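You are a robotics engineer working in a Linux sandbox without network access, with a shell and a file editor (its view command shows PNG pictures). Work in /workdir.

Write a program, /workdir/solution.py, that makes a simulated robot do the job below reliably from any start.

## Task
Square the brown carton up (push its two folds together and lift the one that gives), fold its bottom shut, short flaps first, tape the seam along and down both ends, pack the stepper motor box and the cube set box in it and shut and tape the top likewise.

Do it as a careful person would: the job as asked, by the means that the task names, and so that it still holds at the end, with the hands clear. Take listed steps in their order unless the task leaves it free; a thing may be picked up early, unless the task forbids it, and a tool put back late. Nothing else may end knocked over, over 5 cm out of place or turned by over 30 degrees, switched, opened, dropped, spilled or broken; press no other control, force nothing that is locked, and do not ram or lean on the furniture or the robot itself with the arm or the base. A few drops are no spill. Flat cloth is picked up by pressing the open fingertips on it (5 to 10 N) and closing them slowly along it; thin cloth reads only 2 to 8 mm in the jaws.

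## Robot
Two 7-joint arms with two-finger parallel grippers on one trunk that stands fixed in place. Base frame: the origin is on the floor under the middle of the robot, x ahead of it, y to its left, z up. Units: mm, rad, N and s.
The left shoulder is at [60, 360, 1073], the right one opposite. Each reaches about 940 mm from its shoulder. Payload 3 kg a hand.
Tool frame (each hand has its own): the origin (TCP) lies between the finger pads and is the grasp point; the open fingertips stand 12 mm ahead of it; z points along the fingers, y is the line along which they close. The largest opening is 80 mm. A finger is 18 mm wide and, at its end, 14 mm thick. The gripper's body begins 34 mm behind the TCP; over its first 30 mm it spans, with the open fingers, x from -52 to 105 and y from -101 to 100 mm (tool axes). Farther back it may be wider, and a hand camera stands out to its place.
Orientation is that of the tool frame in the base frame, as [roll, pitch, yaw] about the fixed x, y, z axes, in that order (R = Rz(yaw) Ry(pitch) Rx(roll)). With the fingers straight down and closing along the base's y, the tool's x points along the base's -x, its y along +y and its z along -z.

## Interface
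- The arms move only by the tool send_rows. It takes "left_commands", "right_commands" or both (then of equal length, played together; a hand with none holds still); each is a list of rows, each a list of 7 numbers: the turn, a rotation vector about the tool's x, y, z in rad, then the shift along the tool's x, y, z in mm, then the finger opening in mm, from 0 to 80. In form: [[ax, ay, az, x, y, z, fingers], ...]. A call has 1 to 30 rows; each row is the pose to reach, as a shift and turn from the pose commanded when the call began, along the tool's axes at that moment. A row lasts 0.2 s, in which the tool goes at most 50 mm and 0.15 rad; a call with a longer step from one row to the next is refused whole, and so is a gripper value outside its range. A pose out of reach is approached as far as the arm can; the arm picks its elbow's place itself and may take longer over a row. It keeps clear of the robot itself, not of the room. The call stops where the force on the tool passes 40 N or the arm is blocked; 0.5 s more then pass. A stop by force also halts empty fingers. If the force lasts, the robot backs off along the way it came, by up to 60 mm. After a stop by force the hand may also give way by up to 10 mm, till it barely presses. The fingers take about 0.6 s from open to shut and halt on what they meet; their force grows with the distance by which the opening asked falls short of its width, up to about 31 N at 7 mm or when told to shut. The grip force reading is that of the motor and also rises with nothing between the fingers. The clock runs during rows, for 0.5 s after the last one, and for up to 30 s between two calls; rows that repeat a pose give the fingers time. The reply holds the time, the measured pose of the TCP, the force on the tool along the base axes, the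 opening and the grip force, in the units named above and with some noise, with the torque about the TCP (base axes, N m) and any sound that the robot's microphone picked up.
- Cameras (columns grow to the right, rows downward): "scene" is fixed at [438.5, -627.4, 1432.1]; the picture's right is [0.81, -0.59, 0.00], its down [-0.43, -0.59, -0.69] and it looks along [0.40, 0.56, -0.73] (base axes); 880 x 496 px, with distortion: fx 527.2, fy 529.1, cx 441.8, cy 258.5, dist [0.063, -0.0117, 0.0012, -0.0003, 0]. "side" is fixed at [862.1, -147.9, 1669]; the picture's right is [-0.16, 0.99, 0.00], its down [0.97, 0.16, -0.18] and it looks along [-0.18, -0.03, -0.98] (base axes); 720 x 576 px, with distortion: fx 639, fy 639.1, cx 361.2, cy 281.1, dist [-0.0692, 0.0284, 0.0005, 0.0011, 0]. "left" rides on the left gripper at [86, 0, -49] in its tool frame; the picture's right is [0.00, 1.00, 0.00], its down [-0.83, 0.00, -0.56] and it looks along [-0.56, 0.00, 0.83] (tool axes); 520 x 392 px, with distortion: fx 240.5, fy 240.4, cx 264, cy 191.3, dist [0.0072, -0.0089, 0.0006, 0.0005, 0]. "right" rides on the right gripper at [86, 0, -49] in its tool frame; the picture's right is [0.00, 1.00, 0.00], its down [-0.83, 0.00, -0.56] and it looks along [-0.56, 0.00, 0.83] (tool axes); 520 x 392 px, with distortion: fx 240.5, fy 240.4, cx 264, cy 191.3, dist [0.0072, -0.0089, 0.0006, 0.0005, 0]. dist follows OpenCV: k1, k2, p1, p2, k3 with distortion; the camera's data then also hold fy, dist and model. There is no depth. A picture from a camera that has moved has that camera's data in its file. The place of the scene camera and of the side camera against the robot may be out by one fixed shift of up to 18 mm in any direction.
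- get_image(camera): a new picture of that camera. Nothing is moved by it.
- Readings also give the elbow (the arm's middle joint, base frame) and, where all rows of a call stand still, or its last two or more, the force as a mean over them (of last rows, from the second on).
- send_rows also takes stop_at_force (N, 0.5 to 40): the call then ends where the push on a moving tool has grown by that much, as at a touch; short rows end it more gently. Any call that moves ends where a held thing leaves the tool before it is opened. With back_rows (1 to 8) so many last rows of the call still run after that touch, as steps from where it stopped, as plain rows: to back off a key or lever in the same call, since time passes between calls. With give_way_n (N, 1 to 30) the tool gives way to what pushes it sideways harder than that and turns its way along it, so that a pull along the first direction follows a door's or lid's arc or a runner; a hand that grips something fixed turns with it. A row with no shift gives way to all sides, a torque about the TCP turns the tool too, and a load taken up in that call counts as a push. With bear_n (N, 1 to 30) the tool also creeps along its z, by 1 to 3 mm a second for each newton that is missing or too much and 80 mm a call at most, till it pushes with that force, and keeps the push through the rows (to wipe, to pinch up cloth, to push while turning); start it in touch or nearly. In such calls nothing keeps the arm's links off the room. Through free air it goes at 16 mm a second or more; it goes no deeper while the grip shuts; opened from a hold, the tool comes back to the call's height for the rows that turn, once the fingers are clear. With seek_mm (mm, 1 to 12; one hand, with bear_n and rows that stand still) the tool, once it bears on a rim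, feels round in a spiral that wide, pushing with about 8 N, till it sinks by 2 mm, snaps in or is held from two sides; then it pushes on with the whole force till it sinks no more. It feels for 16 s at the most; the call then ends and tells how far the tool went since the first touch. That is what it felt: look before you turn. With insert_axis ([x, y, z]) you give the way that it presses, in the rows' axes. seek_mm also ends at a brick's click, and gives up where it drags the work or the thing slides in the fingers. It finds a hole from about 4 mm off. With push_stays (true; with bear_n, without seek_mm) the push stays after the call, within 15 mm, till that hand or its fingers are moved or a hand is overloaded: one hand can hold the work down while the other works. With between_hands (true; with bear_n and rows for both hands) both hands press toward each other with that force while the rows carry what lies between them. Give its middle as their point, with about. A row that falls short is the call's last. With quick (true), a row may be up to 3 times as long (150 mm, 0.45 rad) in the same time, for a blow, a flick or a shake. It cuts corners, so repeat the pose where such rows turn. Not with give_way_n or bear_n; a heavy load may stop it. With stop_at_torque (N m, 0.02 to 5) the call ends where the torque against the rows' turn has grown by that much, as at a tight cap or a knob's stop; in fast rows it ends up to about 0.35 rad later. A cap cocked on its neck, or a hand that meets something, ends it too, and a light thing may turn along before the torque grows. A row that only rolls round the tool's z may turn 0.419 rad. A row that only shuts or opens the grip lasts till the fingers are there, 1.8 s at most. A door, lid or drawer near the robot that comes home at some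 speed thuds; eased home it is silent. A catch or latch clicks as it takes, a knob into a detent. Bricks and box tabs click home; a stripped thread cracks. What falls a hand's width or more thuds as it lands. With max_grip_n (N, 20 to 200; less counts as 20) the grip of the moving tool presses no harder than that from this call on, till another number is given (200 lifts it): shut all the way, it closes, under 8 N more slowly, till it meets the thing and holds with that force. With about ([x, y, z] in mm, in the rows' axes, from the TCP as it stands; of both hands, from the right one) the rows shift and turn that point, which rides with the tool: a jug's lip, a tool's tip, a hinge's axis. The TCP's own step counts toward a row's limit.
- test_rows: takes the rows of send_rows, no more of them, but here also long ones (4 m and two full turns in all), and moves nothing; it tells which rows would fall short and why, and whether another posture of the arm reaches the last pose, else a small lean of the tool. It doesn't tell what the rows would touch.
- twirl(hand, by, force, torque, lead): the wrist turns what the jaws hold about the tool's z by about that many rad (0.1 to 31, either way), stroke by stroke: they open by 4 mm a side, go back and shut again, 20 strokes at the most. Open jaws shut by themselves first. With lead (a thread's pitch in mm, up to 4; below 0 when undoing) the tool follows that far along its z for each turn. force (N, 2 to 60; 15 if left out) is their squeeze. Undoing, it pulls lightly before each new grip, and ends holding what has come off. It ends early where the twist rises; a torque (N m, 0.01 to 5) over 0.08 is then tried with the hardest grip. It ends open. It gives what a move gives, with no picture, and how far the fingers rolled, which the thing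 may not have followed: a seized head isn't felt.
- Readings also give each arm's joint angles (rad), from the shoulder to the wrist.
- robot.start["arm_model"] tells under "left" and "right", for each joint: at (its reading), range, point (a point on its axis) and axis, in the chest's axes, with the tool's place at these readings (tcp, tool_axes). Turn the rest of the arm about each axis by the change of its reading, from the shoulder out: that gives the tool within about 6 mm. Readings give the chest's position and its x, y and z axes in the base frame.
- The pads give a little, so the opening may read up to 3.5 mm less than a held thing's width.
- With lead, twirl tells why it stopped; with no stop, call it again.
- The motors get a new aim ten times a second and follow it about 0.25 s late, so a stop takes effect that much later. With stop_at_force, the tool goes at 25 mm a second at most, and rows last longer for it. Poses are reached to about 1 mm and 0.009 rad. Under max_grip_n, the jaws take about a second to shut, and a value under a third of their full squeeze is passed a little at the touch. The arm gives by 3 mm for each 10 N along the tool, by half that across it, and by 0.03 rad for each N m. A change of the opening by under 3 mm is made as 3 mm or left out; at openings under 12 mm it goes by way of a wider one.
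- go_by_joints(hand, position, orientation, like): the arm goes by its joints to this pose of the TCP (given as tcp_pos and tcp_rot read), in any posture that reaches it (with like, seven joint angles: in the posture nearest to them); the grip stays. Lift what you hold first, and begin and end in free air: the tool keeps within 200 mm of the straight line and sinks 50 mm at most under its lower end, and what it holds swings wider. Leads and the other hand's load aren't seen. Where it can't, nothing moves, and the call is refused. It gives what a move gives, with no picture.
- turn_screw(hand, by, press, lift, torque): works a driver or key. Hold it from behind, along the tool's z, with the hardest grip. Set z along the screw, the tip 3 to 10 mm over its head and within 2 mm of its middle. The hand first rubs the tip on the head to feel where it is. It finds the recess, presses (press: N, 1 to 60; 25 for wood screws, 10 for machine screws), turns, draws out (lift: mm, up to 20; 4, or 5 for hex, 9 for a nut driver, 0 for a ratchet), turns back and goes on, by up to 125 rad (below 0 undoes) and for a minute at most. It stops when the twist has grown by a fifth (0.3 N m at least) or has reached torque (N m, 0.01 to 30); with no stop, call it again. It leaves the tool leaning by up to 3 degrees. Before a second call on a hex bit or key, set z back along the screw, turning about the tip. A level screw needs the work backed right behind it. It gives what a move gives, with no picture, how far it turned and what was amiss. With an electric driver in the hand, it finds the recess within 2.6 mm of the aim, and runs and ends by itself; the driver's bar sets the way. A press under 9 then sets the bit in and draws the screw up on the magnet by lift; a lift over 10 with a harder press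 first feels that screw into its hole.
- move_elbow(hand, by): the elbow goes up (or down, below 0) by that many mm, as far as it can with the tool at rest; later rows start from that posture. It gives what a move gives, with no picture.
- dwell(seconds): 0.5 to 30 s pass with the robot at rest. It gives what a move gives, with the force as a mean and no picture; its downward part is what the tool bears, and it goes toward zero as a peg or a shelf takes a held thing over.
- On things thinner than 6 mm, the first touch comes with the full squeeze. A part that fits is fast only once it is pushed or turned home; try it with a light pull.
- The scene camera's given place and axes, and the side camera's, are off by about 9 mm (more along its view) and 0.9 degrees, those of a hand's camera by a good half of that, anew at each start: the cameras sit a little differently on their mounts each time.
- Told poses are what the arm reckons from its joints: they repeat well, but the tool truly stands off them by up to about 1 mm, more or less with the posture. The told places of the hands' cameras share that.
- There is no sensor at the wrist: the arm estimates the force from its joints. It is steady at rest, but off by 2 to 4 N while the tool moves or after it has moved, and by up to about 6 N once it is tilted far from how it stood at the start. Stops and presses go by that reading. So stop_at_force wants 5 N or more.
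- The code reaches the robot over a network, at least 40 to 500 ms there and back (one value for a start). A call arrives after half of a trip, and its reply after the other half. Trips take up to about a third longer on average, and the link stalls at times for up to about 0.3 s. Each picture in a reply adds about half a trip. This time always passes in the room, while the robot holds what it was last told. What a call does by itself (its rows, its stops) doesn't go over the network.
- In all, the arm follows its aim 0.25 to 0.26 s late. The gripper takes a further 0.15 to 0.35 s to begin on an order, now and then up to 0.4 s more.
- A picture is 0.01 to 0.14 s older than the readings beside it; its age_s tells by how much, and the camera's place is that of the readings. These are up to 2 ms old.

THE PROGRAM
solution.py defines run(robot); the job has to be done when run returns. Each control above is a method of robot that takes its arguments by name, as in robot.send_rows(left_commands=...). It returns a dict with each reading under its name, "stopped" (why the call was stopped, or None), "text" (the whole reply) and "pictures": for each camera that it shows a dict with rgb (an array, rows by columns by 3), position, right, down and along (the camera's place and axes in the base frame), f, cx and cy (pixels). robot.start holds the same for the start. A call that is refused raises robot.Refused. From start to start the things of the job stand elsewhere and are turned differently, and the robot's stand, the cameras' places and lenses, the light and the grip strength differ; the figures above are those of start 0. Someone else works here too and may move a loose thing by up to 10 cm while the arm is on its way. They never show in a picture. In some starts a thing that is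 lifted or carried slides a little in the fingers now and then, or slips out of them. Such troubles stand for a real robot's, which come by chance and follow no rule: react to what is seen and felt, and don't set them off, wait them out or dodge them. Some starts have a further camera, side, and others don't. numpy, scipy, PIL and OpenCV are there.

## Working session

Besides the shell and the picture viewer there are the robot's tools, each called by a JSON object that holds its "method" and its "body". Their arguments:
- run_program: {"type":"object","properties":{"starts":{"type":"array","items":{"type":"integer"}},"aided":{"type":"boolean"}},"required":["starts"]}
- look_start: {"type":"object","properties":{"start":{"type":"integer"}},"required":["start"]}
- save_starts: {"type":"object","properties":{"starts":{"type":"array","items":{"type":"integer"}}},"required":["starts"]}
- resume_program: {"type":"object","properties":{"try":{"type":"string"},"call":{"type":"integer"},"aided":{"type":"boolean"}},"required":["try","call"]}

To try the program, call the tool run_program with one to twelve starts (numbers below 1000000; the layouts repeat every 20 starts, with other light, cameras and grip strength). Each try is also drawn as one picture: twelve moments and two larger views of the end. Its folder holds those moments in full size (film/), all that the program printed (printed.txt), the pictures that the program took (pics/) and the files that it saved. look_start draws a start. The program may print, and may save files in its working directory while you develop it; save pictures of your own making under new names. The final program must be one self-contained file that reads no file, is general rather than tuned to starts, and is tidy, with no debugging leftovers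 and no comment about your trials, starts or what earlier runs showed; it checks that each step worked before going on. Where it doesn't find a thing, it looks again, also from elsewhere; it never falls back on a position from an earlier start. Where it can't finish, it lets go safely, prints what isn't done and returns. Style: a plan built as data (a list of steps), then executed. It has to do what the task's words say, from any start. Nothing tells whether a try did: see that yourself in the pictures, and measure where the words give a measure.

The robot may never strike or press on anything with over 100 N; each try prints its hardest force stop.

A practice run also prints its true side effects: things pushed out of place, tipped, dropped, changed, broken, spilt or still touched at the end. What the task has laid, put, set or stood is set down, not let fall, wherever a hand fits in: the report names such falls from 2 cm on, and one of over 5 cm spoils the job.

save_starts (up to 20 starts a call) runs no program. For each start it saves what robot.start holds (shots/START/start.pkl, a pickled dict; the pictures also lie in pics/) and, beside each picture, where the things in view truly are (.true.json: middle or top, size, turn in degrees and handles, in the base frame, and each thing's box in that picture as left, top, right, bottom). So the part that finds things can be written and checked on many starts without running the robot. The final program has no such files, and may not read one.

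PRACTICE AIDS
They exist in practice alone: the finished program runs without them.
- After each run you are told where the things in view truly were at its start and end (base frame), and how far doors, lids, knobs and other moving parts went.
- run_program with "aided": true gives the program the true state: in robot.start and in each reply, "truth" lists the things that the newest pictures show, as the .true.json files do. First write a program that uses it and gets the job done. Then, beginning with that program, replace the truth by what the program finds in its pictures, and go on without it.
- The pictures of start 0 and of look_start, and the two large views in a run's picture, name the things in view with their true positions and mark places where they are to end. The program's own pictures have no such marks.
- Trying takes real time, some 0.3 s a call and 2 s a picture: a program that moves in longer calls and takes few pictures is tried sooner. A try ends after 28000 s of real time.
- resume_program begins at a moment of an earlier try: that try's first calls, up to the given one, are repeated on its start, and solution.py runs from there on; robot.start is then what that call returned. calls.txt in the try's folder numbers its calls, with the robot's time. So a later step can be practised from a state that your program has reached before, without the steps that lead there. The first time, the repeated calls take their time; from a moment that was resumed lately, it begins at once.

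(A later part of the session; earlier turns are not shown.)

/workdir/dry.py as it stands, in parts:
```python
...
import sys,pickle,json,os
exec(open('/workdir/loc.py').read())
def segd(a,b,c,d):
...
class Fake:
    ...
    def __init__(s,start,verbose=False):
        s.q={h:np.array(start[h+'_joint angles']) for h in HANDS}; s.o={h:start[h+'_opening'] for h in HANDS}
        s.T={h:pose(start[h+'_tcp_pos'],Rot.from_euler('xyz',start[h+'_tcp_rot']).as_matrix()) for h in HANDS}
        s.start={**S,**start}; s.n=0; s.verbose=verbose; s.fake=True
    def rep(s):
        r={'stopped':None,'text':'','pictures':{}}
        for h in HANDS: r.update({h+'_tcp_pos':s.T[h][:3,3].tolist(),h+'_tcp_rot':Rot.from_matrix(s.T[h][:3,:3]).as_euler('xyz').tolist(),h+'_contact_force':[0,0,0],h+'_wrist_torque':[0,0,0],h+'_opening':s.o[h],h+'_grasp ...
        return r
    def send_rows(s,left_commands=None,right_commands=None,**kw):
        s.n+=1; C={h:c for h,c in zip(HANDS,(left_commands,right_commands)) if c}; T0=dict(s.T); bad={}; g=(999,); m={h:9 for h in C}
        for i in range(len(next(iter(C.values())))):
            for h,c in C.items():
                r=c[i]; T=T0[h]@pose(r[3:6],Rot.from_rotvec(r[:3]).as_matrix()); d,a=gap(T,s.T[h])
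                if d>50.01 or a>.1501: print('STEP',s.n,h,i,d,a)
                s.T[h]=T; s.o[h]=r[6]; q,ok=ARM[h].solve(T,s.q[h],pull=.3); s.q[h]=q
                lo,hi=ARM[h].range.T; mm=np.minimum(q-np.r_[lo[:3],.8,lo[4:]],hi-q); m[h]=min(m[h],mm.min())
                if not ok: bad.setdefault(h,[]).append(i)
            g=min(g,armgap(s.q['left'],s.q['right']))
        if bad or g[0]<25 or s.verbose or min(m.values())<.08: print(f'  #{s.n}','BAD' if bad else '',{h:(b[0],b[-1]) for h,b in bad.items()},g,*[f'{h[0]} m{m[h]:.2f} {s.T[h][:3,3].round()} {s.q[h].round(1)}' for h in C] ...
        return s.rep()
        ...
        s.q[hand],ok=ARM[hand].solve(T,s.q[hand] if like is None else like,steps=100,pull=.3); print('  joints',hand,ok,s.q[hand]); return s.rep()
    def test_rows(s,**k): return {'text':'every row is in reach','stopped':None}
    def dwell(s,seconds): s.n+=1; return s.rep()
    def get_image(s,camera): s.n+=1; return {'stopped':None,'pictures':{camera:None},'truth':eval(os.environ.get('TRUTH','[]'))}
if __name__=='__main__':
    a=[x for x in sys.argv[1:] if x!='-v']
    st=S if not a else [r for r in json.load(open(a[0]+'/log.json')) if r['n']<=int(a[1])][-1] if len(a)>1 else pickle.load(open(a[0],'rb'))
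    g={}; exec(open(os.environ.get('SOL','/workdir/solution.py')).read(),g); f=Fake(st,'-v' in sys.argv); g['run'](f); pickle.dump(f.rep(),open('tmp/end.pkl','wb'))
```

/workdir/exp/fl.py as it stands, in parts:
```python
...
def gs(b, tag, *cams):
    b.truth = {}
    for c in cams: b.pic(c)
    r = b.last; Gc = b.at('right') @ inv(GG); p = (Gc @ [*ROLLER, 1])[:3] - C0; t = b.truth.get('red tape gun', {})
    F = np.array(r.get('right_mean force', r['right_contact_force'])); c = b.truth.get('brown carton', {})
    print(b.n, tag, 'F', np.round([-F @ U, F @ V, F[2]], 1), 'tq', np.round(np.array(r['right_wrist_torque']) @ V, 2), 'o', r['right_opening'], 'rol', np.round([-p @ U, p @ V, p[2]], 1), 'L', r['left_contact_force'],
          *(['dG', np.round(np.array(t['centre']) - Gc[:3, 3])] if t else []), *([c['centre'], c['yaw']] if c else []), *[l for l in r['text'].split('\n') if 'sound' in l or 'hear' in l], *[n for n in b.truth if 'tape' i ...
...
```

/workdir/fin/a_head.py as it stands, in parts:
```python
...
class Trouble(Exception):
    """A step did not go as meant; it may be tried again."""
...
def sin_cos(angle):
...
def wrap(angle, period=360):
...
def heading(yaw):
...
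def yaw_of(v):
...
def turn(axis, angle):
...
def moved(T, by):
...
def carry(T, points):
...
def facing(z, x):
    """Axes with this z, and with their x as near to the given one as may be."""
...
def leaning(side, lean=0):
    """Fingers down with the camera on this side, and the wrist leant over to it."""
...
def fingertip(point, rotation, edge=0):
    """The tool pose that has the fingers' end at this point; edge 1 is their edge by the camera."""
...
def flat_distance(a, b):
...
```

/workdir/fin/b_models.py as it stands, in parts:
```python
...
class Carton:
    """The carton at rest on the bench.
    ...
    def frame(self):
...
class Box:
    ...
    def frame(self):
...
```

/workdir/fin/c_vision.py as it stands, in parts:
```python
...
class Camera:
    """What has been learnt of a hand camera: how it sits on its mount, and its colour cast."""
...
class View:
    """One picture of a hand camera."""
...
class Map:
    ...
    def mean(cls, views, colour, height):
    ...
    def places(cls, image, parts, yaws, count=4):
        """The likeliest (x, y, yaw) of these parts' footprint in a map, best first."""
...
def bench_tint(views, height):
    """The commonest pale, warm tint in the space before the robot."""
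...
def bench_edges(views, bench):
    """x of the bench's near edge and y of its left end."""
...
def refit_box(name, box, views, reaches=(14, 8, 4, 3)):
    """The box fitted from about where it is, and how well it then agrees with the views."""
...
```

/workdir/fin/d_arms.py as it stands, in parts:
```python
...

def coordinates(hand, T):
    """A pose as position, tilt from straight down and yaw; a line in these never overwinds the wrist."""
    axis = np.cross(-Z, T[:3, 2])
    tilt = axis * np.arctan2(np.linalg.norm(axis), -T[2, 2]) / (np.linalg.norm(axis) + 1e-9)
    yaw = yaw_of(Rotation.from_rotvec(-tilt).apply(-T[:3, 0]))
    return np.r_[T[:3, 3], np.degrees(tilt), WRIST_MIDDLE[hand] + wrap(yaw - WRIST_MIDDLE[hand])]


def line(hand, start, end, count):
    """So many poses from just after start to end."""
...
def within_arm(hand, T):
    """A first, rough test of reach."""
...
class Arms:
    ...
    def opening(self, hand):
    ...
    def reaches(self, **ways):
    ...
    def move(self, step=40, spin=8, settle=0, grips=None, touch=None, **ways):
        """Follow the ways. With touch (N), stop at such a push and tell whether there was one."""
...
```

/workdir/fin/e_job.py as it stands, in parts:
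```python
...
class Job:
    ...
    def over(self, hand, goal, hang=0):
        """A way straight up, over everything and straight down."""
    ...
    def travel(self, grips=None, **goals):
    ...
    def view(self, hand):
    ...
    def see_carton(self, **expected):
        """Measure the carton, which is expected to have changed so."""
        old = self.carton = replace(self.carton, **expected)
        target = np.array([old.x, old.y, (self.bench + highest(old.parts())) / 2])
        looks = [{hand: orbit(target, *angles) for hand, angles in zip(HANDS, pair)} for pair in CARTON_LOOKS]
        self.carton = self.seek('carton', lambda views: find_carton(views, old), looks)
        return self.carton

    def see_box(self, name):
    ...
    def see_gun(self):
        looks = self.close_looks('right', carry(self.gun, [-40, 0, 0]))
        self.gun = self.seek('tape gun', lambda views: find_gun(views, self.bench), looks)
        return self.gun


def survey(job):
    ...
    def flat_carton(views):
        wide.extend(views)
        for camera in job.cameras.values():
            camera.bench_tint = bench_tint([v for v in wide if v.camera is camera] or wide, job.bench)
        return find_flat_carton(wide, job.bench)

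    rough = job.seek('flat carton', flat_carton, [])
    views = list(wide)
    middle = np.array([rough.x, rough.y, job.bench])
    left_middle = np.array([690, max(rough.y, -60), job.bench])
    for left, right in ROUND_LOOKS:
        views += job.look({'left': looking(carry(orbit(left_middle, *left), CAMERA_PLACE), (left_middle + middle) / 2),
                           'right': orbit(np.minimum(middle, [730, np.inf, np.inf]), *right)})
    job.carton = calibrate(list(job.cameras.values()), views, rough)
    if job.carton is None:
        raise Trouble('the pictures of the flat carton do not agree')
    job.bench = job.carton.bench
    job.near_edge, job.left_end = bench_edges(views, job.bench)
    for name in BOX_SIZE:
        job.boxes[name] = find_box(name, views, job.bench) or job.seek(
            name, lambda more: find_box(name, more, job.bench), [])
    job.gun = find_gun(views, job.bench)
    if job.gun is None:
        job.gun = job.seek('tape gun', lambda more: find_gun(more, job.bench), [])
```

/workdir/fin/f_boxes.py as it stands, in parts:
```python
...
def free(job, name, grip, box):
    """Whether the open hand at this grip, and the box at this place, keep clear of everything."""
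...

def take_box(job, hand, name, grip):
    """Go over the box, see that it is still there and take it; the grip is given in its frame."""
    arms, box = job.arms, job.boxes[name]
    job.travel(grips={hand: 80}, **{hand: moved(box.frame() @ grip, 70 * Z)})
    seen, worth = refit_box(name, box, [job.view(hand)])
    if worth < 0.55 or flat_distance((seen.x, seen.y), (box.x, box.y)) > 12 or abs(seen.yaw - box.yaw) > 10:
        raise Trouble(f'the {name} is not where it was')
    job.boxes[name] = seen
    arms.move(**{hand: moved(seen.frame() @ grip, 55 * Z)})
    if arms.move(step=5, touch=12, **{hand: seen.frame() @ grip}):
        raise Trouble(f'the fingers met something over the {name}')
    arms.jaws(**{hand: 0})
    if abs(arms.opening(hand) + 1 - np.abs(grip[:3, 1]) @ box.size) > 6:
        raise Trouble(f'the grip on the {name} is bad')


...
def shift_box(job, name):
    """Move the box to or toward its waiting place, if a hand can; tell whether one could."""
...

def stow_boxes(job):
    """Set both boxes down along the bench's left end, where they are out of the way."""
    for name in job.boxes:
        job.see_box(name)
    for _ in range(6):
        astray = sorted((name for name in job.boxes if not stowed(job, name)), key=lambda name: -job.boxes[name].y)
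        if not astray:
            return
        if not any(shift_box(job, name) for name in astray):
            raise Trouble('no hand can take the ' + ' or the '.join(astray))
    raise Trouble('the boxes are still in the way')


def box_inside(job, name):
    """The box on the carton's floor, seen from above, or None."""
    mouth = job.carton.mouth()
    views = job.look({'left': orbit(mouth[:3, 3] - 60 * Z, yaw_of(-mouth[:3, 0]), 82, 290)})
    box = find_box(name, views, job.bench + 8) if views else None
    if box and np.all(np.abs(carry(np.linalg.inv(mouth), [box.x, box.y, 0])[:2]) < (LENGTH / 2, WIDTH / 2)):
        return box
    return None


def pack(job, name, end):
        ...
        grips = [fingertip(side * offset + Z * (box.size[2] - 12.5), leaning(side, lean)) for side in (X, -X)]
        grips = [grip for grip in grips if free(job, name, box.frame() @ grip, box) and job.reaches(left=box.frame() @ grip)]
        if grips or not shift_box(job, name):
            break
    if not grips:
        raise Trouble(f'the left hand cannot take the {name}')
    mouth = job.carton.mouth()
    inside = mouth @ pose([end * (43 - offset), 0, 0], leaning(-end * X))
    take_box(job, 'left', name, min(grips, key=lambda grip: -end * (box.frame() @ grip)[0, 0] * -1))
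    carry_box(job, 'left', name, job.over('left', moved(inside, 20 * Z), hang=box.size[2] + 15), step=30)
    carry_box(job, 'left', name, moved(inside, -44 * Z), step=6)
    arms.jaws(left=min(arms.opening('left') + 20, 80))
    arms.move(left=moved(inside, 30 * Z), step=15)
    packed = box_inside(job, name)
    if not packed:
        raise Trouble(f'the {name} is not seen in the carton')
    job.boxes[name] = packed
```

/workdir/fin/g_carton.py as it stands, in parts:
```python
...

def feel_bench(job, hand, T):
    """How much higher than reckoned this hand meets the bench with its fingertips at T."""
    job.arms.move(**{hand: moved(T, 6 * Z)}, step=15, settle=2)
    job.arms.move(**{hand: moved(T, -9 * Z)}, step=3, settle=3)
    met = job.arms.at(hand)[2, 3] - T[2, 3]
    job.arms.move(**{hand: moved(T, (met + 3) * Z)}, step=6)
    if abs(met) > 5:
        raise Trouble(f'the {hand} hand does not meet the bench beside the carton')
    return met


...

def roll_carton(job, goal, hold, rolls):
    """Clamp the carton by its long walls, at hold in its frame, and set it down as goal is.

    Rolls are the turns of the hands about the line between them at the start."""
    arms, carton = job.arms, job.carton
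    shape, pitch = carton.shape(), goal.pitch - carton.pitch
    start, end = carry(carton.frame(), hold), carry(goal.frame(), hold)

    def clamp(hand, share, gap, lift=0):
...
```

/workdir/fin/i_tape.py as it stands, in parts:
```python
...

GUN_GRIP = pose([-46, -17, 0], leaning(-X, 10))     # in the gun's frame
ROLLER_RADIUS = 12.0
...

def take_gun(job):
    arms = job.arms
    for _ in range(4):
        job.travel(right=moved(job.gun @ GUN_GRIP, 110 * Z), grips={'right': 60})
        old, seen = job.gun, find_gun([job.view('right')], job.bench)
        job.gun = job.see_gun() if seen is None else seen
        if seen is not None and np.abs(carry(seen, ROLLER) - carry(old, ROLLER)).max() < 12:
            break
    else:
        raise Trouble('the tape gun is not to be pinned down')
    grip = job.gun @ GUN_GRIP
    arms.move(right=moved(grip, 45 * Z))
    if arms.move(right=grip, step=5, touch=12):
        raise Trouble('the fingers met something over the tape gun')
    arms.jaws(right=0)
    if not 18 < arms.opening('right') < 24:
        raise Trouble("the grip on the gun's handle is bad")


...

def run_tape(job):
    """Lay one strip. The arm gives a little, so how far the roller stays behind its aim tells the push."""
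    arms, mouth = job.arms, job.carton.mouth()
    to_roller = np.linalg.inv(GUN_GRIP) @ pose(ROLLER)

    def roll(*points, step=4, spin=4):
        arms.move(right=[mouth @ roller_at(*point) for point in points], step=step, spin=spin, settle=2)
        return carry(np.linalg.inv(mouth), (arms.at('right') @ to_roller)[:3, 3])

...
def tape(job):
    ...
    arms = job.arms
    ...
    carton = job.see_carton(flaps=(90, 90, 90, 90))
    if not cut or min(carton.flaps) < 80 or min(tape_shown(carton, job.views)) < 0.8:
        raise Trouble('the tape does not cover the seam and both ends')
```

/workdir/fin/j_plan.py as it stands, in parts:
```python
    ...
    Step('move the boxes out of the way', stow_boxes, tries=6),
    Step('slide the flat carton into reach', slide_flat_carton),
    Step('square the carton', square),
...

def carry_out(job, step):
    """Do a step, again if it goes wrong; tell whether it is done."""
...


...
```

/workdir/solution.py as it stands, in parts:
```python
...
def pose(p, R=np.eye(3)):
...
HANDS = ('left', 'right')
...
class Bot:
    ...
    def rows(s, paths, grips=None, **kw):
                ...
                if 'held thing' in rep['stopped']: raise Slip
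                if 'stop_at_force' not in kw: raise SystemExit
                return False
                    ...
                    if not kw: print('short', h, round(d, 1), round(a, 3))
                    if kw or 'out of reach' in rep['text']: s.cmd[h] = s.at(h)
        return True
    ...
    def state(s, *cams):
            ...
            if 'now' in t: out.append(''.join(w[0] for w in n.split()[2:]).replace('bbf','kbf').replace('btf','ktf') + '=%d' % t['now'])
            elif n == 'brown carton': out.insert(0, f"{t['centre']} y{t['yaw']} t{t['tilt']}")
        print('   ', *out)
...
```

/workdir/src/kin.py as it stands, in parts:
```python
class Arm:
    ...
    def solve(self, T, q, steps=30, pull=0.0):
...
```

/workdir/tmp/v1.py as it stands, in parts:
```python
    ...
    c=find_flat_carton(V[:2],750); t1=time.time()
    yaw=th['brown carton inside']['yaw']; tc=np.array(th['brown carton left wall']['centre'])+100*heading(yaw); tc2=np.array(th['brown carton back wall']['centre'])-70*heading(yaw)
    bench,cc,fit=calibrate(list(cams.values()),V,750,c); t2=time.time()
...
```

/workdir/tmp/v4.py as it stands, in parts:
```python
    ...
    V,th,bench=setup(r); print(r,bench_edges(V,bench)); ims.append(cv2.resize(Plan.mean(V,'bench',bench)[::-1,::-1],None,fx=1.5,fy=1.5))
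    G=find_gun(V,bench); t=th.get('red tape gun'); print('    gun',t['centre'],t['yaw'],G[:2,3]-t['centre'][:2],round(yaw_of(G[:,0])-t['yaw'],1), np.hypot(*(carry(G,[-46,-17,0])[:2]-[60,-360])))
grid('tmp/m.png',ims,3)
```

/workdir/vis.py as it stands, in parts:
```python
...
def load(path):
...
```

```bash
cd /workdir; python - <<'E'
s=open('fin/f_boxes.py').read()
s=s.replace("min(grips, key=lambda grip: -end * (box.frame() @ grip)[0, 0] * -1)","max(grips, key=lambda grip: (box.frame() @ grip)[:3, 0] @ inside[:3, 0])")
open('fin/f_boxes.py','w').write(s)
E
cat > dev/wrap.py <<'E'


# ================= development wrapper (not part of the final program)
import json as _json, traceback as _tb, dataclasses as _dc, sys as _sys, time as _time
_L = []; _S = {}; _G = globals()
def _f(v, d=1): return np.array2string(np.round(np.asarray(v, float), d), separator=',', max_line_width=999, suppress_small=True).replace(' ', '').replace('.,', ',').replace('.]', ']')
def LOG(*a): _L.append(f"#{_S.get('n', 0)} " + ' '.join(str(x) for x in a))
def _true(truth):
    t = {x['name']: x for x in truth}; out = []
    c, b = t.get('brown carton'), t.get('brown carton back wall')
    if c and b: out.append(f"C{_f((np.array(c['centre']) + b['centre']) / 2)} y{c['yaw']} t{c['tilt']} w{180 - b['now']:.0f}")
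    elif c: out.append(f"Cfront{_f(c['centre'])} y{c['yaw']} t{c['tilt']}")
    for end in ('bottom', 'top'):
        a = [t.get(f'brown carton {s} {end} flap', {}).get('now') for s in ('back', 'left', 'front', 'right')]
        if any(x and abs(x) > 2 for x in a): out.append(end[0] + '(' + ','.join('-' if x is None else '%.0f' % x for x in a) + ')')
    for n, k in ((STEPPER, 'S'), (CUBE, 'Q'), ('red tape gun', 'G')):
        if n in t: out.append(f"{k}{_f(t[n]['centre'])} y{t[n]['yaw']}" + (f" t{t[n]['tilt']}" if t[n]['tilt'] else ''))
    return ' '.join(out)
class _Robot:
    def __init__(s, r): s.r = r; s.start = r.start; s.Refused = r.Refused; s.truth = {}; s.pics = []
    def __getattr__(s, name):
        def call(**kw):
            try: rep = getattr(s.r, name)(**kw)
            except s.r.Refused as e: _S['n'] += 1; LOG('REFUSED', name, str(e)[:200]); raise
            _S['n'] += 1; job = _S.get('job'); who = ' '.join(f.f_code.co_name for f in _frames() if f.f_code.co_name not in _SKIP)[:40]
            if name == 'get_image':
                s.truth = {t['name']: t for t in rep.get('truth') or []}
                LOG('pic', kw['camera'], who, _true(rep.get('truth') or [])); s.pics.append((_S['n'], kw['camera'], job.arms.opening(kw['camera']), rep.get('truth')))
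            elif name == 'test_rows':
                if not rep['text'].startswith('every'): LOG('test', who, rep['text'][:130].replace('\n', '|'))
            else:
                hs = [h for h in HANDS if h + '_commands' in kw or name != 'send_rows' or np.linalg.norm(rep[h + '_contact_force']) > 7]; txt = []
                for h in hs:
                    p = np.array(rep[h + '_tcp_pos']); aim = job.arms.aim[h]
                    aim = carry(aim, kw[h + '_commands'][-1][3:6]) if h + '_commands' in kw else aim[:3, 3]
                    txt.append(f"{h[0]}{_f(p, 0)} e{_f(p - aim)} F{_f(rep[h + '_contact_force'], 0)} o{rep[h + '_opening']}" + (f" T{_f(rep[h + '_wrist_torque'], 2)}" if np.linalg.norm(rep[h + '_wrist_torque']) > .25 else ''))
                extra = [l[:150] for l in rep['text'].split('\n') if l.startswith('heard') or 'out of reach' in l]
                LOG(f"{rep['time']:.0f}s", name[:4] if name != 'send_rows' else '', who, *txt, *extra, 'STOP ' + rep['stopped'][:110] if rep['stopped'] else ''); _S['t'] = rep['time']
            return rep
        return call
_SKIP = {'call', 'move', 'hear', 'carry_out', 'run', '_run', 'act', 'view', '<listcomp>', '<genexpr>', 'seek', 'reaches', 'wrapped', '<module>', '<lambda>', 'follow'}
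def _frames():
    f = _sys._getframe(1)
    while f and f.f_globals is _G: yield f; f = f.f_back
def _show(v):
    if isinstance(v, Carton): return f"C{_f([v.x, v.y])} y{v.yaw:.1f} w{v.wall:.1f} f{_f(v.flaps, 0)} r{v.roll} p{v.pitch} b{v.bench:.1f}"
    if isinstance(v, Box): return f"B{_f([v.x, v.y])} y{v.yaw:.1f} {v.size}"
    if isinstance(v, np.ndarray) and v.shape == (4, 4): return f"T{_f(v[:3, 3])} y{yaw_of(v[:, 0]):.1f}"
    if isinstance(v, (tuple, list)): return '(' + ' '.join(_show(x) for x in v) + ')'
    return f'{v:.2f}' if isinstance(v, float) else str(v)
def _watch(name):
    fn = _G[name]
    def wrapped(*a, **k):
        t = _time.process_time(); r = fn(*a, **k)
        if name != 'refit_box' or len(a) < 4:
            LOG('=', name, _show(r), f'{_time.process_time() - t:.1f}s')
            if name == 'find_carton': _S['finds'].append((_S['n'], len(a[0]), _dc.astuple(a[1])))
        return r
    _G[name] = wrapped
for _n in ('find_flat_carton', 'calibrate', 'find_carton', 'find_box', 'refit_box', 'find_gun', 'tape_shown', 'bench_edges', 'feel_bench', 'gun_in_hand'):
    if _n in _G: _watch(_n)
def _pack(v):
    if isinstance(v, (Carton, Box)): return {'_': type(v).__name__, 'v': [_pack(getattr(v, f.name)) for f in _dc.fields(v)]}
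    if isinstance(v, Camera): return {'_': 'Camera', 'v': _pack(vars(v))}
    if isinstance(v, np.ndarray): return {'_': 'array', 'v': v.tolist()}
    if isinstance(v, dict): return {k: _pack(x) for k, x in v.items()}
    if isinstance(v, (tuple, list)): return {'_': type(v).__name__, 'v': [_pack(x) for x in v]}
    return v.item() if isinstance(v, np.generic) else v
def _unpack(v):
    if not isinstance(v, dict): return v
    k = v.get('_')
    if k is None: return {a: _unpack(x) for a, x in v.items()}
    if k == 'array': return np.array(v['v'])
    if k == 'Camera': c = Camera(); vars(c).update(_unpack(v['v'])); return c
    x = [_unpack(y) for y in v['v']]
    return tuple(x) if k == 'tuple' else x if k == 'list' else _G[k](*x)
_run0, _carry_out, _Job = run, carry_out, Job
def print(*a):
    LOG('PRINT', *a); _sys.stdout.write(f"#{_S['n']} " + ' '.join(map(str, a))[:170] + '\n')
def Job(robot):
    job = _S['job'] = _Job(robot)
    if RESUME:
        st = _unpack(RESUME['state']); job.arms.aim, job.arms.grip = st.pop('aim'), st.pop('grip'); vars(job).update(st)
    return job
def carry_out(job, step):
    i = [s.name for s in PLAN].index(step.name)
    if RESUME and i < RESUME['step'] and not _S.get('begun'): return True
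    _S['begun'] = True
    if i > LAST: raise SystemExit
    LOG('STEP', i, step.name)
    _S['states'].append({'step': i, 'n': _S['n'], 'state': _pack({**{k: v for k, v in vars(job).items() if k not in ('arms', 'views', 'held_view')}, 'aim': job.arms.aim, 'grip': job.arms.grip})})
    return _carry_out(job, step)
def run(robot):
    _S.update(n=RESUME['n'] if RESUME else 0, states=[], finds=[]); r = _Robot(robot)
    try: _run0(r)
    except SystemExit: pass
    except Exception: LOG(_tb.format_exc()); _sys.stdout.write(_tb.format_exc()[-700:])
    finally:
        open('log.txt', 'w').write('\n'.join(_L) + '\n')
        _json.dump({'states': _S['states'], 'pics': r.pics, 'finds': _S['finds']}, open('log.json', 'w'), default=float)
E
cat > b.py <<'E'
"""build solution.py: b.py final | b.py [last=N] [resume=runs/X:step] [extra=file]"""
import sys,glob,json
o=dict(a.split('=') for a in sys.argv[1:] if '=' in a)
s=''.join(open(f).read() for f in sorted(glob.glob('/workdir/fin/*.py')))
if 'final' not in sys.argv:
    R=None
    if 'resume' in o:
        d,k=o['resume'].split(':'); R=[x for x in json.load(open(d+'/log.json'))['states'] if x['step']==int(k)][0]; print('resume at call',R['n'])
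    if 'extra' in o: s+='\n'+open(o['extra']).read()
    s+=f"\nRESUME = {R!r}\nLAST = {o.get('last',99)}\n"+open('/workdir/dev/wrap.py').read()
open(o.get('out','/workdir/solution.py'),'w').write(s)
E
cat > dev/dry2.py <<'E'
"""kinematic dry run of the final program with oracle perception: dry2.py start..."""
import sys,os,glob,json,copy
args=[a for a in sys.argv[1:] if a!='-v']; VERB='-v' in sys.argv
src=open('/workdir/dry.py').read().split("if __name__")[0]; D={}; exec(src,D); import numpy as np, pickle
LAY=json.load(open('/workdir/dev/layouts.json'))
class Fake(D['Fake']):
    def rep(s):
        r=super().rep(); r['time']=s.n
        return r
    def send_rows(s,**k):
        k.pop('stop_at_force',None); f=sys._getframe(1); names=[]
        while f: names.append(f.f_code.co_name); f=f.f_back
        import io,contextlib; b=io.StringIO()
        with contextlib.redirect_stdout(b): r=super().send_rows(**k)
        if b.getvalue(): print(' '.join(n for n in names[1:5] if n not in('move','carry_out','run','<module>','follow')),b.getvalue()[:210].rstrip())
        for h in D['HANDS']:
            if r[h+'_opening']==0: r[h+'_opening']=s.width(names)
        if 'slide_flat_carton' in names and r['right_tcp_pos'][2]<755: r['right_contact_force']=[0,0,14]
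        if 'roll_carton' in names and np.linalg.norm(np.subtract(r['left_tcp_pos'],r['right_tcp_pos']))<185: r['left_contact_force']=[0,20,0]
        if 'feel_bench' in names:
            for h in D['HANDS']: r[h+'_tcp_pos'][2]=max(r[h+'_tcp_pos'][2],752)
        if 'run_tape' in names: r['text']='heard: snap'
        return r
    def width(s,names): return 3 if 'stand' in names else 21.8 if 'tape' in names or 'take_gun' in names else s.w
    def test_rows(s,**k):
        q=dict(s.q); n=len(next(iter(k.values()))); cur=dict(s.T)
        for i in range(n):
            for h in D['HANDS']:
                if h+'_commands' not in k: continue
                r=k[h+'_commands'][i]; T=s.T[h]@D['pose'](r[3:6],D['Rot'].from_rotvec(r[:3]).as_matrix())
                for t in (.33,.67,1): q[h],ok=D['ARM'][h].solve(D['blend'](cur[h],T,t),q[h],pull=.3)
                cur[h]=T
                if not ok: return {'text':'no'}
            if D['armgap'](q['left'],q['right'])[0]<15: return {'text':'no'}
        return {'text':'every row is in reach'}
    def go_by_joints(s,**k): return super().go_by_joints(**k)
for k in args:
    print('=== layout',k); g={}; exec(''.join(open(f).read() for f in sorted(glob.glob('/workdir/fin/*.py'))),g); L=LAY[k]
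    f=Fake(pickle.load(open(f'/workdir/shots/{k}/start.pkl','rb')),VERB); f.w=52; J={}
    class V:
        def __init__(s,*a): s.camera=None
    g['View']=V; g['bench_tint']=lambda *a:0
    c=np.array(L['C'][:2])+70*g['heading'](L['C'][2])[:2]; flat=g['Carton'](740.,*c,L['C'][2])
    g['find_flat_carton']=lambda *a:flat; g['calibrate']=lambda *a:flat; g['bench_edges']=lambda *a:(L['xe'],L['yL'])
    g['find_carton']=lambda v,e:e; g['tape_shown']=lambda *a:[1,1,1]; g['gun_in_hand']=lambda job,*a:g['GUN_GRIP']
    def fb(name,v,level):
        job=J['job']
        return job.boxes.get(name) or g['Box'](740.,*L['S' if 'step' in name else 'Q'],g['BOX_SIZE'][name])
    g['find_box']=fb; g['refit_box']=lambda n,b,v:(b,1); g['find_gun']=lambda *a:g['pose']([*L['G'][:2],769],g['turn'](g['Z'],L['G'][2]))
    tb=g['take_box']
    def take_box(job,hand,name,grip): f.w=np.abs(grip[:3,1])@job.boxes[name].size; print('   take',name,hand,np.round(g['coordinates'](hand,job.boxes[name].frame()@grip))); return tb(job,hand,name,grip)
    g['take_box']=take_box
    J0=g['Job']; g['Job']=lambda r:J.setdefault('job',J0(r))
    g['PLAN']=g['PLAN'][:int(os.environ.get('LAST',99))+1]
    g['run'](f); print('calls',f.n)
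E
python - <<'E'
import json,glob,pickle,sys
exec(open('dev/off.py').read())
out={}
for i in range(20):
    T={}
    for f in glob.glob(f'shots/{i}/pics/*.true.json'):
        d=json.load(open(f))
        for t in (d if isinstance(d,list) else d.get('things',d.get('truth',[]))): T[t['name']]=t
    st=pickle.load(open(f'shots/{i}/start.pkl','rb')); V=[]
    for k in ('scene','side','right','left'):
        c=Camera(); v=View(st['pictures'][k],c,pose([0,0,-5000.]),80); c.bench_tint=bench_tint([v],740); v.usable[5:-5,5:-5]=1; V.append(v)
    p=Map.places(Map.mean(V[:3],'red',785),GUN_RED,range(-30,40,3),1)[0]
    g=lambda n:[*T[n]['centre'][:2],T[n]['yaw']]
    xe,yL=bench_edges(V[:2],740)
    out[i]={'C':g('brown carton') if 'brown carton' in T else [733,-205,119],'S':g(STEPPER),'Q':g(CUBE),'G':[float(x) for x in p],'xe':float(xe),'yL':float(yL)}
    print(i,xe,yL,out[i]['G'],end=' | ')
json.dump(out,open('dev/layouts.json','w'))
E
python -c "
import json
t=[x for e in json.load(open('runs/032_start8/log.json')) for x in e[3] if x['name']=='brown carton'][0]; print(t)"
```

```text
0 650.0 290.0 [845.0, -625.0, -9.0] | 1 535.0 105.0 [760.0, -540.0, 9.0] | 2 330.0 430.0 [330.0, -850.0, 39.0] | 3 550.0 330.0 [790.0, -570.0, 15.0] | 4 600.0 405.0 [820.0, -440.0, 3.0] | 5 570.0 150.0 [835.0, -645.0, -6.0] | 6 595.0 350.0 [805.0, -585.0, 3.0] | 7 605.0 365.0 [835.0, -545.0, 12.0] | 8 550.0 385.0 [770.0, -500.0, 15.0] | 9 535.0 395.0 [815.0, -500.0, 3.0] | 10 540.0 335.0 [815.0, -535.0, 9.0] | 11 520.0 275.0 [750.0, -430.0, 3.0] | 12 540.0 -180.0 [810.0, -520.0, 0.0] | 13 612.5 272.5 [770.0, -630.0, 0.0] | 14 555.0 285.0 [840.0, -665.0, -9.0] | 15 540.0 405.0 [855.0, -495.0, 3.0] | 16 550.0 290.0 [815.0, -680.0, 3.0] | 17 550.0 350.0 [810.0, -585.0, -12.0] | 18 725.0 270.0 [850.0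, -570.0, 0.0] | 19 545.0 375.0 [745.0, -590.0, 3.0] | {'name': 'brown carton', 'centre': [721.0, -157.0, 742.0], 'size': [200.0, 91.0, 4.0], 'yaw': 119.0, 'tilt': 0, 'foot_top_z': [740.0, 743.0]}
```

```bash
cd /workdir; python - <<'E'
import json
L=json.load(open('dev/layouts.json'))
L['8']['C']=[721,-157,119]
for k,(xe,yL) in {0:(582,290),1:(515,370),5:(570,275),12:(540,280),13:(540,275),18:(545,350)}.items(): L[str(k)].update(xe=xe,yL=yL)
json.dump(L,open('dev/layouts.json','w'))
E
time python dev/dry2.py 15 2>&1 | tail -60
```

```text
=== layout 15
   take stepper motor box left [727. 267. 776.   0.  -0.   0.  88.]
move the boxes out of the way: no hand can take the cube set box.
  joints left True [-0.   -0.33  0.    2.4   0.    1.07 -0.  ]
  joints right True [-0.   -0.33  0.    2.4   0.    1.07 -0.  ]
move the boxes out of the way: no hand can take the cube set box.
  joints left True [-0.   -0.33  0.    2.4   0.    1.07 -0.  ]
  joints right True [-0.   -0.33  0.    2.4   0.    1.07 -0.  ]
move the boxes out of the way: no hand can take the cube set box.
  joints left True [-0.   -0.33  0.    2.4   0.    1.07 -0.  ]
  joints right True [-0.   -0.33  0.    2.4   0.    1.07 -0.  ]
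move the boxes out of the way: no hand can take the cube set box.
  joints left True [-0.   -0.33  0.    2.4   0.    1.07 -0.  ]
  joints right True [-0.   -0.33  0.    2.4   0.    1.07 -0.  ]
move the boxes out of the way: no hand can take the cube set box.
  joints left True [-0.   -0.33  0.    2.4   0.    1.07 -0.  ]
  joints right True [-0.   -0.33  0.    2.4   0.    1.07 -0.  ]
move the boxes out of the way: no hand can take the cube set box.
  joints left True [-0.   -0.33  0.    2.4   0.    1.07 -0.  ]
  joints right True [-0.   -0.33  0.    2.4   0.    1.07 -0.  ]
Not done: move the boxes out of the way; slide the flat carton into reach; square the carton; stand it bottom up; spread the long bottom flaps; fold the short bottom flaps; fold the long bottom flaps; tape the bottom; turn the carton over; spread the long top flaps; pack the stepper motor box; pack the cube set box; fold the short top flaps; fold the long top flaps; tape the top.
calls 103
real	0m4.016s
user	0m4.128s
sys	0m0.077s
```

```bash
cd /workdir; python - <<'E'
s=open('fin/f_boxes.py').read()
s=s.replace('''def stow_boxes(job):''','''def draw_box_nearer(job, name):
    """Press on a box that no grip reaches and slide it toward the left hand; tell whether a hand could."""
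    box, arms = job.boxes[name], job.arms
    top = carry(box.frame(), Z * box.size[2])
    for hand, lean, off in itertools.product(HANDS, (35, -35, -50), (-25, 0, -60, 25)):
        side = np.sign(lean) * heading(yaw_of(SHOULDER[hand] - top))
        start = fingertip(top, leaning(side, lean), np.sign(lean))
        pull = 100 * heading(yaw_of(SHOULDER['left'] - top) + off)
        places = [replace(box, x=box.x + share * pull[0], y=box.y + share * pull[1]) for share in (0, 0.5, 1)]
        way = [moved(start, -6 * Z), moved(start, pull - 6 * Z)]
        if (all(free(job, name, moved(start, 6 * Z + share * pull), place) for share, place in zip((0, 0.5, 1), places))
                and within_arm(hand, start) and arms.reaches(**{hand: job.over(hand, start) + way})):
            come_to_box(job, hand, name, moved(start, 50 * Z), 10)
            arms.move(step=6, settle=2, **{hand: way[0]})
            arms.move(step=10, settle=2, **{hand: way[1]})
            job.boxes[name] = places[-1]
            job.see_box(name)
            return True
    return False


def stow_boxes(job):''')
s=s.replace('''        if not any(shift_box(job, name) for name in astray):''','''        if not any(move(job, name) for move in (shift_box, draw_box_nearer) for name in astray):''')
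s=s.replace('''def take_box(job, hand, name, grip):
    """Go over the box, see that it is still there and take it; the grip is given in its frame."""
    arms, box = job.arms, job.boxes[name]
    job.travel(grips={hand: 80}, **{hand: moved(box.frame() @ grip, 70 * Z)})
    seen, worth = refit_box(name, box, [job.view(hand)])
    if worth < 0.55 or flat_distance((seen.x, seen.y), (box.x, box.y)) > 12 or abs(seen.yaw - box.yaw) > 10:
        raise Trouble(f'the {name} is not where it was')
    job.boxes[name] = seen
''','''def come_to_box(job, hand, name, hover, opening):
    """Go over the box and see that it is still there."""
    box = job.boxes[name]
    job.travel(grips={hand: 80}, **{hand: hover})
    seen, worth = refit_box(name, box, [job.view(hand)])
    if worth < 0.55 or flat_distance((seen.x, seen.y), (box.x, box.y)) > 12 or abs(seen.yaw - box.yaw) > 10:
        raise Trouble(f'the {name} is not where it was')
    job.boxes[name], job.arms.grip[hand] = seen, opening
    return seen


def take_box(job, hand, name, grip):
    """Take the box by a grip that is given in its frame."""
    arms, box = job.arms, job.boxes[name]
    seen = come_to_box(job, hand, name, moved(box.frame() @ grip, 70 * Z), 80)
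''')
open('fin/f_boxes.py','w').write(s)
E
time python dev/dry2.py 15 2>&1 | tail -60
```

```text
=== layout 15
   take stepper motor box left [727. 267. 776.   0.  -0.   0.  88.]
   take cube set box left [ 793.  129.  761.   35.  -28.    0. -128.]
travel stand   #87  {} (155, 'hand', 'wr') l m0.64 [ 500.  360. 1080.] [ 0.1 -0.3 -0.1  2.4 -0.   1.1  0. ] r m0.01 [547. -42. 881.] [ 2.   1.7 -1.   2.2  1.3 -0.5 -0.9]
stand   #88  {} (277, 'up', 'up') r m0.00 [602. -42. 881.] [ 1.8  1.7 -1.   2.1  1.2 -0.6 -0.9]
jaws stand   #89  {} (277, 'up', 'up') r m0.00 [602. -42. 881.] [ 1.8  1.7 -1.   2.1  1.2 -0.6 -0.9]
stand   #90  {} (263, 'up', 'up') r m0.00 [ 647. -102.  985.] [ 1.1  0.4 -0.8  1.9  0.3  0.8  0.3]
travel come_over spread_long_flaps   #98  {} (5, 'cam', 'cam') l m0.56 [ 690.   11. 1013.] [ 0.4  0.6  0.1  1.4 -0.1  1.2 -1.3] r m0.48 [ 680. -101. 1013.] [ 0.4  0.4 -0.1  1.6  0.   1.1 -0.9]
trace spread_long_flaps   #99  {} (5, 'cam', 'cam') l m0.58 [694.  26. 968.] [ 0.4  0.6  0.1  1.4 -0.   1.1 -1.3] r m0.84 [ 676. -116.  968.] [ 0.4  0.4 -0.   1.7  0.   1.  -0.9]
trace fold_short_flaps   #105  {} (17, 'wr', 'fore') l m0.89 [613. -26. 892.] [ 0.7  0.5 -0.1  2.  -0.2  0.3  0.5] r m0.17 [752. -63. 889.] [ 0.3  0.8  0.1  1.4 -0.2  0.9 -2.3]
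travel look seek see_carton   #109  {} (22, 'wr', 'fore') l m1.02 [620. -28. 995.] [ 0.7  0.3 -0.1  1.9 -0.1  0.6  0.5] r m0.46 [761. -65. 994.] [ 0.3  0.7  0.2  1.3 -0.2  1.1 -2.4]
roll_carton turn_over   #160  {} (168, 'fin', 'fin') l m0.06 [710.  52. 859.] [-0.1  0.8  0.5  1.8  1.7  0.7 -3.6] r m0.26 [ 659. -142.  859.] [ 0.2  0.5  0.1  2.1  2.2  0.5 -3.4]
roll_carton turn_over   #161  {} (132, 'fin', 'fin') l m0.05 [706.  35. 859.] [-0.   0.8  0.4  1.7  1.7  0.7 -3.6] r m0.27 [ 663. -124.  859.] [ 0.3  0.5 -0.   2.   2.2  0.6 -3.3]
roll_carton turn_over   #162  {} (132, 'fin', 'fin') l m0.05 [706.  35. 871.] [-0.   0.7  0.4  1.8  1.7  0.7 -3.6] r m0.33 [ 663. -124.  871.] [ 0.4  0.5 -0.1  2.1  2.2  0.6 -3.3]
travel roll_carton turn_over   #171  {} (162, 'cam', 'cam') l m0.00 [682. 104. 854.] [ 0.8  0.7 -0.6  2.   2.3  1.1 -3.6] r m0.00 [ 661. -191.  854.] [ 0.4  0.5 -0.3  2.2  2.2  1.  -3.6]
roll_carton turn_over   #172  {} (168, 'fin', 'fin') l m0.00 [679.  57. 844.] [ 0.9  0.8 -0.6  2.   2.4  1.1 -3.6] r m0.00 [ 665. -143.  844.] [ 0.5  0.6 -0.3  2.1  2.3  0.9 -3.6]
roll_carton turn_over   #173  {} (132, 'fin', 'fin') l m0.00 [677.  39. 844.] [ 0.9  0.8 -0.6  2.   2.4  1.1 -3.6] r m0.00 [ 666. -125.  844.] [ 0.6  0.6 -0.4  2.1  2.3  0.9 -3.6]
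roll_carton turn_over   #174  {} (132, 'fin', 'fin') l m0.00 [677.  39. 856.] [ 0.9  0.7 -0.6  2.   2.4  1.  -3.6] r m0.03 [ 666. -125.  856.] [ 0.7  0.6 -0.4  2.1  2.3  0.9 -3.6]
roll_carton turn_over   #176  {} (132, 'fin', 'fin') l m0.08 [707.  39. 811.] [ 0.1  1.3  0.3  0.9  0.6  1.5 -1.5] r m0.88 [ 664. -120.  811.] [ 0.   0.8  0.1  1.7  1.1  1.1 -1.6]
roll_carton turn_over   #177  {} (138, 'fin', 'fin') l m0.07 [710.  50. 811.] [ 0.1  1.3  0.3  0.9  0.6  1.5 -1.5] r m0.88 [ 661. -130.  811.] [ 0.   0.8  0.2  1.7  1.1  1.1 -1.6]
roll_carton turn_over   #178  {} (199, 'fin', 'fin') l m0.02 [721.  93. 811.] [ 0.   1.3  0.3  0.8  0.6  1.6 -1.5] r m0.93 [ 650. -174.  811.] [-0.1  0.8  0.1  1.8  1.   1.2 -1.7]
travel come_over spread_long_flaps   #183  {} (5, 'cam', 'cam') l m0.65 [690.  16. 945.] [ 0.4  0.7  0.1  1.5 -0.1  1.  -1.3] r m0.55 [680. -96. 945.] [ 0.4  0.5 -0.   1.7  0.   0.9 -0.9]
trace spread_long_flaps   #184  {} (5, 'cam', 'cam') l m0.66 [694.  31. 899.] [ 0.4  0.7  0.   1.5 -0.   1.  -1.3] r m0.89 [ 676. -111.  899.] [ 0.4  0.5 -0.   1.7  0.   0.8 -0.9]
   take stepper motor box left [ 600.  357.  790.    0.   -0.    0. -180.]
pack the stepper motor box: the stepper motor box is not seen in the carton.
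  joints left True [-0.   -0.33  0.    2.4   0.    1.07 -0.  ]
  joints right True [-0.   -0.33  0.    2.4   0.    1.07 -0.  ]
pack the stepper motor box: the left hand cannot take the stepper motor box.
  joints left True [-0.   -0.33  0.    2.4   0.    1.07 -0.  ]
  joints right True [-0.   -0.33  0.    2.4   0.    1.07 -0.  ]
pack the stepper motor box: the left hand cannot take the stepper motor box.
  joints left True [-0.   -0.33  0.    2.4   0.    1.07 -0.  ]
  joints right True [-0.   -0.33  0.    2.4   0.    1.07 -0.  ]
pack the stepper motor box: the left hand cannot take the stepper motor box.
  joints left True [-0.   -0.33  0.    2.4   0.    1.07 -0.  ]
  joints right True [-0.   -0.33  0.    2.4   0.    1.07 -0.  ]
pack the stepper motor box: the left hand cannot take the stepper motor box.
  joints left True [-0.   -0.33  0.    2.4   0.    1.07 -0.  ]
  joints right True [-0.   -0.33  0.    2.4   0.    1.07 -0.  ]
pack the stepper motor box: the left hand cannot take the stepper motor box.
  joints left True [-0.   -0.33  0.    2.4   0.    1.07 -0.  ]
  joints right True [-0.   -0.33  0.    2.4   0.    1.07 -0.  ]
Not done: pack the stepper motor box; pack the cube set box; fold the short top flaps; fold the long top flaps; tape the top.
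calls 257
real	0m9.420s
user	0m9.538s
sys	0m0.062s
```

```bash
cd /workdir; cat > tmp/s1.py <<'E'
import glob,itertools
D={}; exec(open('/workdir/loc.py').read(),D)
exec(''.join(open(f).read() for f in sorted(glob.glob('/workdir/fin/*.py'))))
np.set_printoptions(precision=2,suppress=True,linewidth=170)
A=D['ARM']['right']
def margin(Ts,q=np.array(EASY_JOINTS)):
    cur=REST['right']; m=9; lo,hi=A.range.T; worst=None
    for T in Ts:
        for P in line('right',cur,T,8):
            q,ok=A.solve(P,q,pull=.3); mm=np.minimum(q-np.r_[lo[:3],.8,lo[4:]],hi-q)
            v=mm.min() if ok else -1
            if v<m: m,worst=v,(int(mm.argmin()),P[:3,3].round())
        cur=T
    return round(m,2),worst
for x,y in ((705,-5),(730,-5),(730,-45)):
  for flip,ang in itertools.product((1,-1),(0,15,25,35)):
    lying=Carton(740,x,y-16,-90,77); standing=replace(lying,x=685,y=-45,yaw=165,roll=0); s,c=sin_cos(77)
    grip=pose([70*c,70*s+1.6,98],turn(Y,ang)@facing(-Z,flip*X))
    st,en=lying.frame()@grip,standing.frame()@grip; pre=st@pose(-55*Z)
    print(x,y,flip,ang,margin([moved(pre,140*Z),pre,st,moved(st,20*Z),moved(en,20*Z),en]),st[:3,2].round(2))
E
python tmp/s1.py
```

```text
705 -5 1 0 (np.float64(0.0), (1, array([ 552.,  -37., 1004.]))) [ 1.  0. -0.]
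705 -5 1 15 (-1, (5, array([ 540., -128., 1036.]))) [ 0.97  0.26 -0.  ]
705 -5 1 25 (-1, (5, array([ 543., -135., 1036.]))) [ 0.91  0.42 -0.  ]
705 -5 1 35 (-1, (5, array([ 546., -141., 1036.]))) [ 0.82  0.57 -0.  ]
705 -5 -1 0 (-1, (5, array([ 552.,  -37., 1021.]))) [ 1.  0. -0.]
705 -5 -1 15 (-1, (5, array([ 540., -128., 1036.]))) [ 0.97  0.26 -0.  ]
705 -5 -1 25 (-1, (5, array([ 543., -135., 1036.]))) [ 0.91  0.42 -0.  ]
705 -5 -1 35 (-1, (4, array([ 554., -105., 1029.]))) [ 0.82  0.57 -0.  ]
730 -5 1 0 (np.float64(0.0), (1, array([ 577.,  -37., 1004.]))) [ 1.  0. -0.]
730 -5 1 15 (-1, (5, array([ 559., -128., 1036.]))) [ 0.97  0.26 -0.  ]
730 -5 1 25 (-1, (5, array([ 562., -135., 1036.]))) [ 0.91  0.42 -0.  ]
730 -5 1 35 (-1, (5, array([ 565., -141., 1036.]))) [ 0.82  0.57 -0.  ]
730 -5 -1 0 (-1, (5, array([ 577.,  -37., 1021.]))) [ 1.  0. -0.]
730 -5 -1 15 (-1, (5, array([ 559., -128., 1036.]))) [ 0.97  0.26 -0.  ]
730 -5 -1 25 (-1, (5, array([ 562., -135., 1036.]))) [ 0.91  0.42 -0.  ]
730 -5 -1 35 (-1, (4, array([ 587.,  -68., 1021.]))) [ 0.82  0.57 -0.  ]
730 -45 1 0 (-1, (5, array([ 567., -112., 1029.]))) [ 1.  0. -0.]
730 -45 1 15 (-1, (5, array([ 559., -158., 1036.]))) [ 0.97  0.26 -0.  ]
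730 -45 1 25 (-1, (5, array([ 562., -165., 1036.]))) [ 0.91  0.42 -0.  ]
730 -45 1 35 (-1, (5, array([ 565., -171., 1036.]))) [ 0.82  0.57 -0.  ]
730 -45 -1 0 (-1, (5, array([ 567., -112., 1029.]))) [ 1.  0. -0.]
730 -45 -1 15 (-1, (5, array([ 559., -158., 1036.]))) [ 0.97  0.26 -0.  ]
730 -45 -1 25 (-1, (5, array([ 562., -165., 1036.]))) [ 0.91  0.42 -0.  ]
730 -45 -1 35 (-1, (4, array([ 587., -108., 1021.]))) [ 0.82  0.57 -0.  ]
```

```bash
cd /workdir; python - <<'E'
s=open('tmp/s1.py').read().split("for x,y in")[0]
s+='''
for x,y in ((705,-5),(720,-5),(720,-45)):
  for pitch,ang in itertools.product((15,25,35),(0,-15)):
    lying=Carton(740,x,y-16,-90,77); standing=replace(lying,x=685,y=-45,yaw=165,roll=0); s,c=sin_cos(77)
    def grip(a): return pose([70*c,70*s+1.6,45.7],turn(X,-a))@pose([0,0,52],turn(Y,ang)@facing(-Z,X))
    st,en=lying.frame()@grip(pitch),standing.frame()@grip(.57*(pitch-10)); pre=st@pose(-55*Z)
    print(x,y,pitch,ang,margin([moved(pre,120*Z),pre,st,moved(st,40*Z),moved(en,20*Z),en]),st[:3,2].round(2))
'''
open('tmp/s1.py','w').write(s)
E
python tmp/s1.py; grep -n "pre\|grip\|down" runs/01[0-3]*/printed.txt | head
```

```text
705 -5 15 0 (np.float64(0.13), (5, array([609., -37., 920.]))) [ 0.97  0.   -0.26]
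705 -5 15 -15 (np.float64(0.42), (3, array([ 522., -233., 1061.]))) [ 0.93 -0.26 -0.25]
705 -5 25 0 (np.float64(0.41), (3, array([ 531., -198., 1063.]))) [ 0.91  0.   -0.42]
705 -5 25 -15 (np.float64(0.47), (3, array([ 524., -233., 1067.]))) [ 0.88 -0.26 -0.41]
705 -5 35 0 (np.float64(0.48), (3, array([ 536., -198., 1071.]))) [ 0.82  0.   -0.57]
705 -5 35 -15 (np.float64(0.53), (3, array([ 527., -233., 1073.]))) [ 0.79 -0.26 -0.55]
720 -5 15 0 (np.float64(0.38), (3, array([ 535., -198., 1054.]))) [ 0.97  0.   -0.26]
720 -5 15 -15 (np.float64(0.44), (3, array([ 527., -233., 1061.]))) [ 0.93 -0.26 -0.25]
720 -5 25 0 (np.float64(0.43), (3, array([ 539., -198., 1063.]))) [ 0.91  0.   -0.42]
720 -5 25 -15 (np.float64(0.49), (3, array([ 530., -233., 1067.]))) [ 0.88 -0.26 -0.41]
720 -5 35 0 (np.float64(0.5), (3, array([ 543., -198., 1071.]))) [ 0.82  0.   -0.57]
720 -5 35 -15 (np.float64(0.55), (3, array([ 533., -233., 1073.]))) [ 0.79 -0.26 -0.55]
720 -45 15 0 (np.float64(0.02), (5, array([624., -77., 920.]))) [ 0.97  0.   -0.26]
720 -45 15 -15 (np.float64(0.42), (3, array([ 527., -248., 1061.]))) [ 0.93 -0.26 -0.25]
720 -45 25 0 (np.float64(0.41), (3, array([ 539., -218., 1063.]))) [ 0.91  0.   -0.42]
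720 -45 25 -15 (np.float64(0.47), (3, array([ 530., -248., 1067.]))) [ 0.88 -0.26 -0.41]
720 -45 35 0 (np.float64(0.48), (3, array([ 543., -218., 1071.]))) [ 0.82  0.   -0.57]
720 -45 35 -15 (np.float64(0.53), (3, array([ 533., -248., 1073.]))) [ 0.79 -0.26 -0.55]
runs/011_start15/printed.txt:5:[15] pre l F[-0.8 1.1 -2.1] o49.9 e[0.2 0.2 -0.4] r F[-0.6 3.2 -0.9] o49.9 e[-0.2 0.5 0.0]
runs/011_start15/printed.txt:6:[17] grip l F[-0.8 0.6 -2.2] o49.9 e[0.1 0.0 -0.2] r F[0.6 1.5 -2.2] o3.1 e[-0.0 -0.3 -0.2]
runs/011_start15/printed.txt:8:[20] down l F[0.2 -0.3 -1.1] o49.9 e[-0.2 0.0 0.1] r F[-0.5 -0.6 0.8] o3.1 e[0.3 -0.6 0.5]
```

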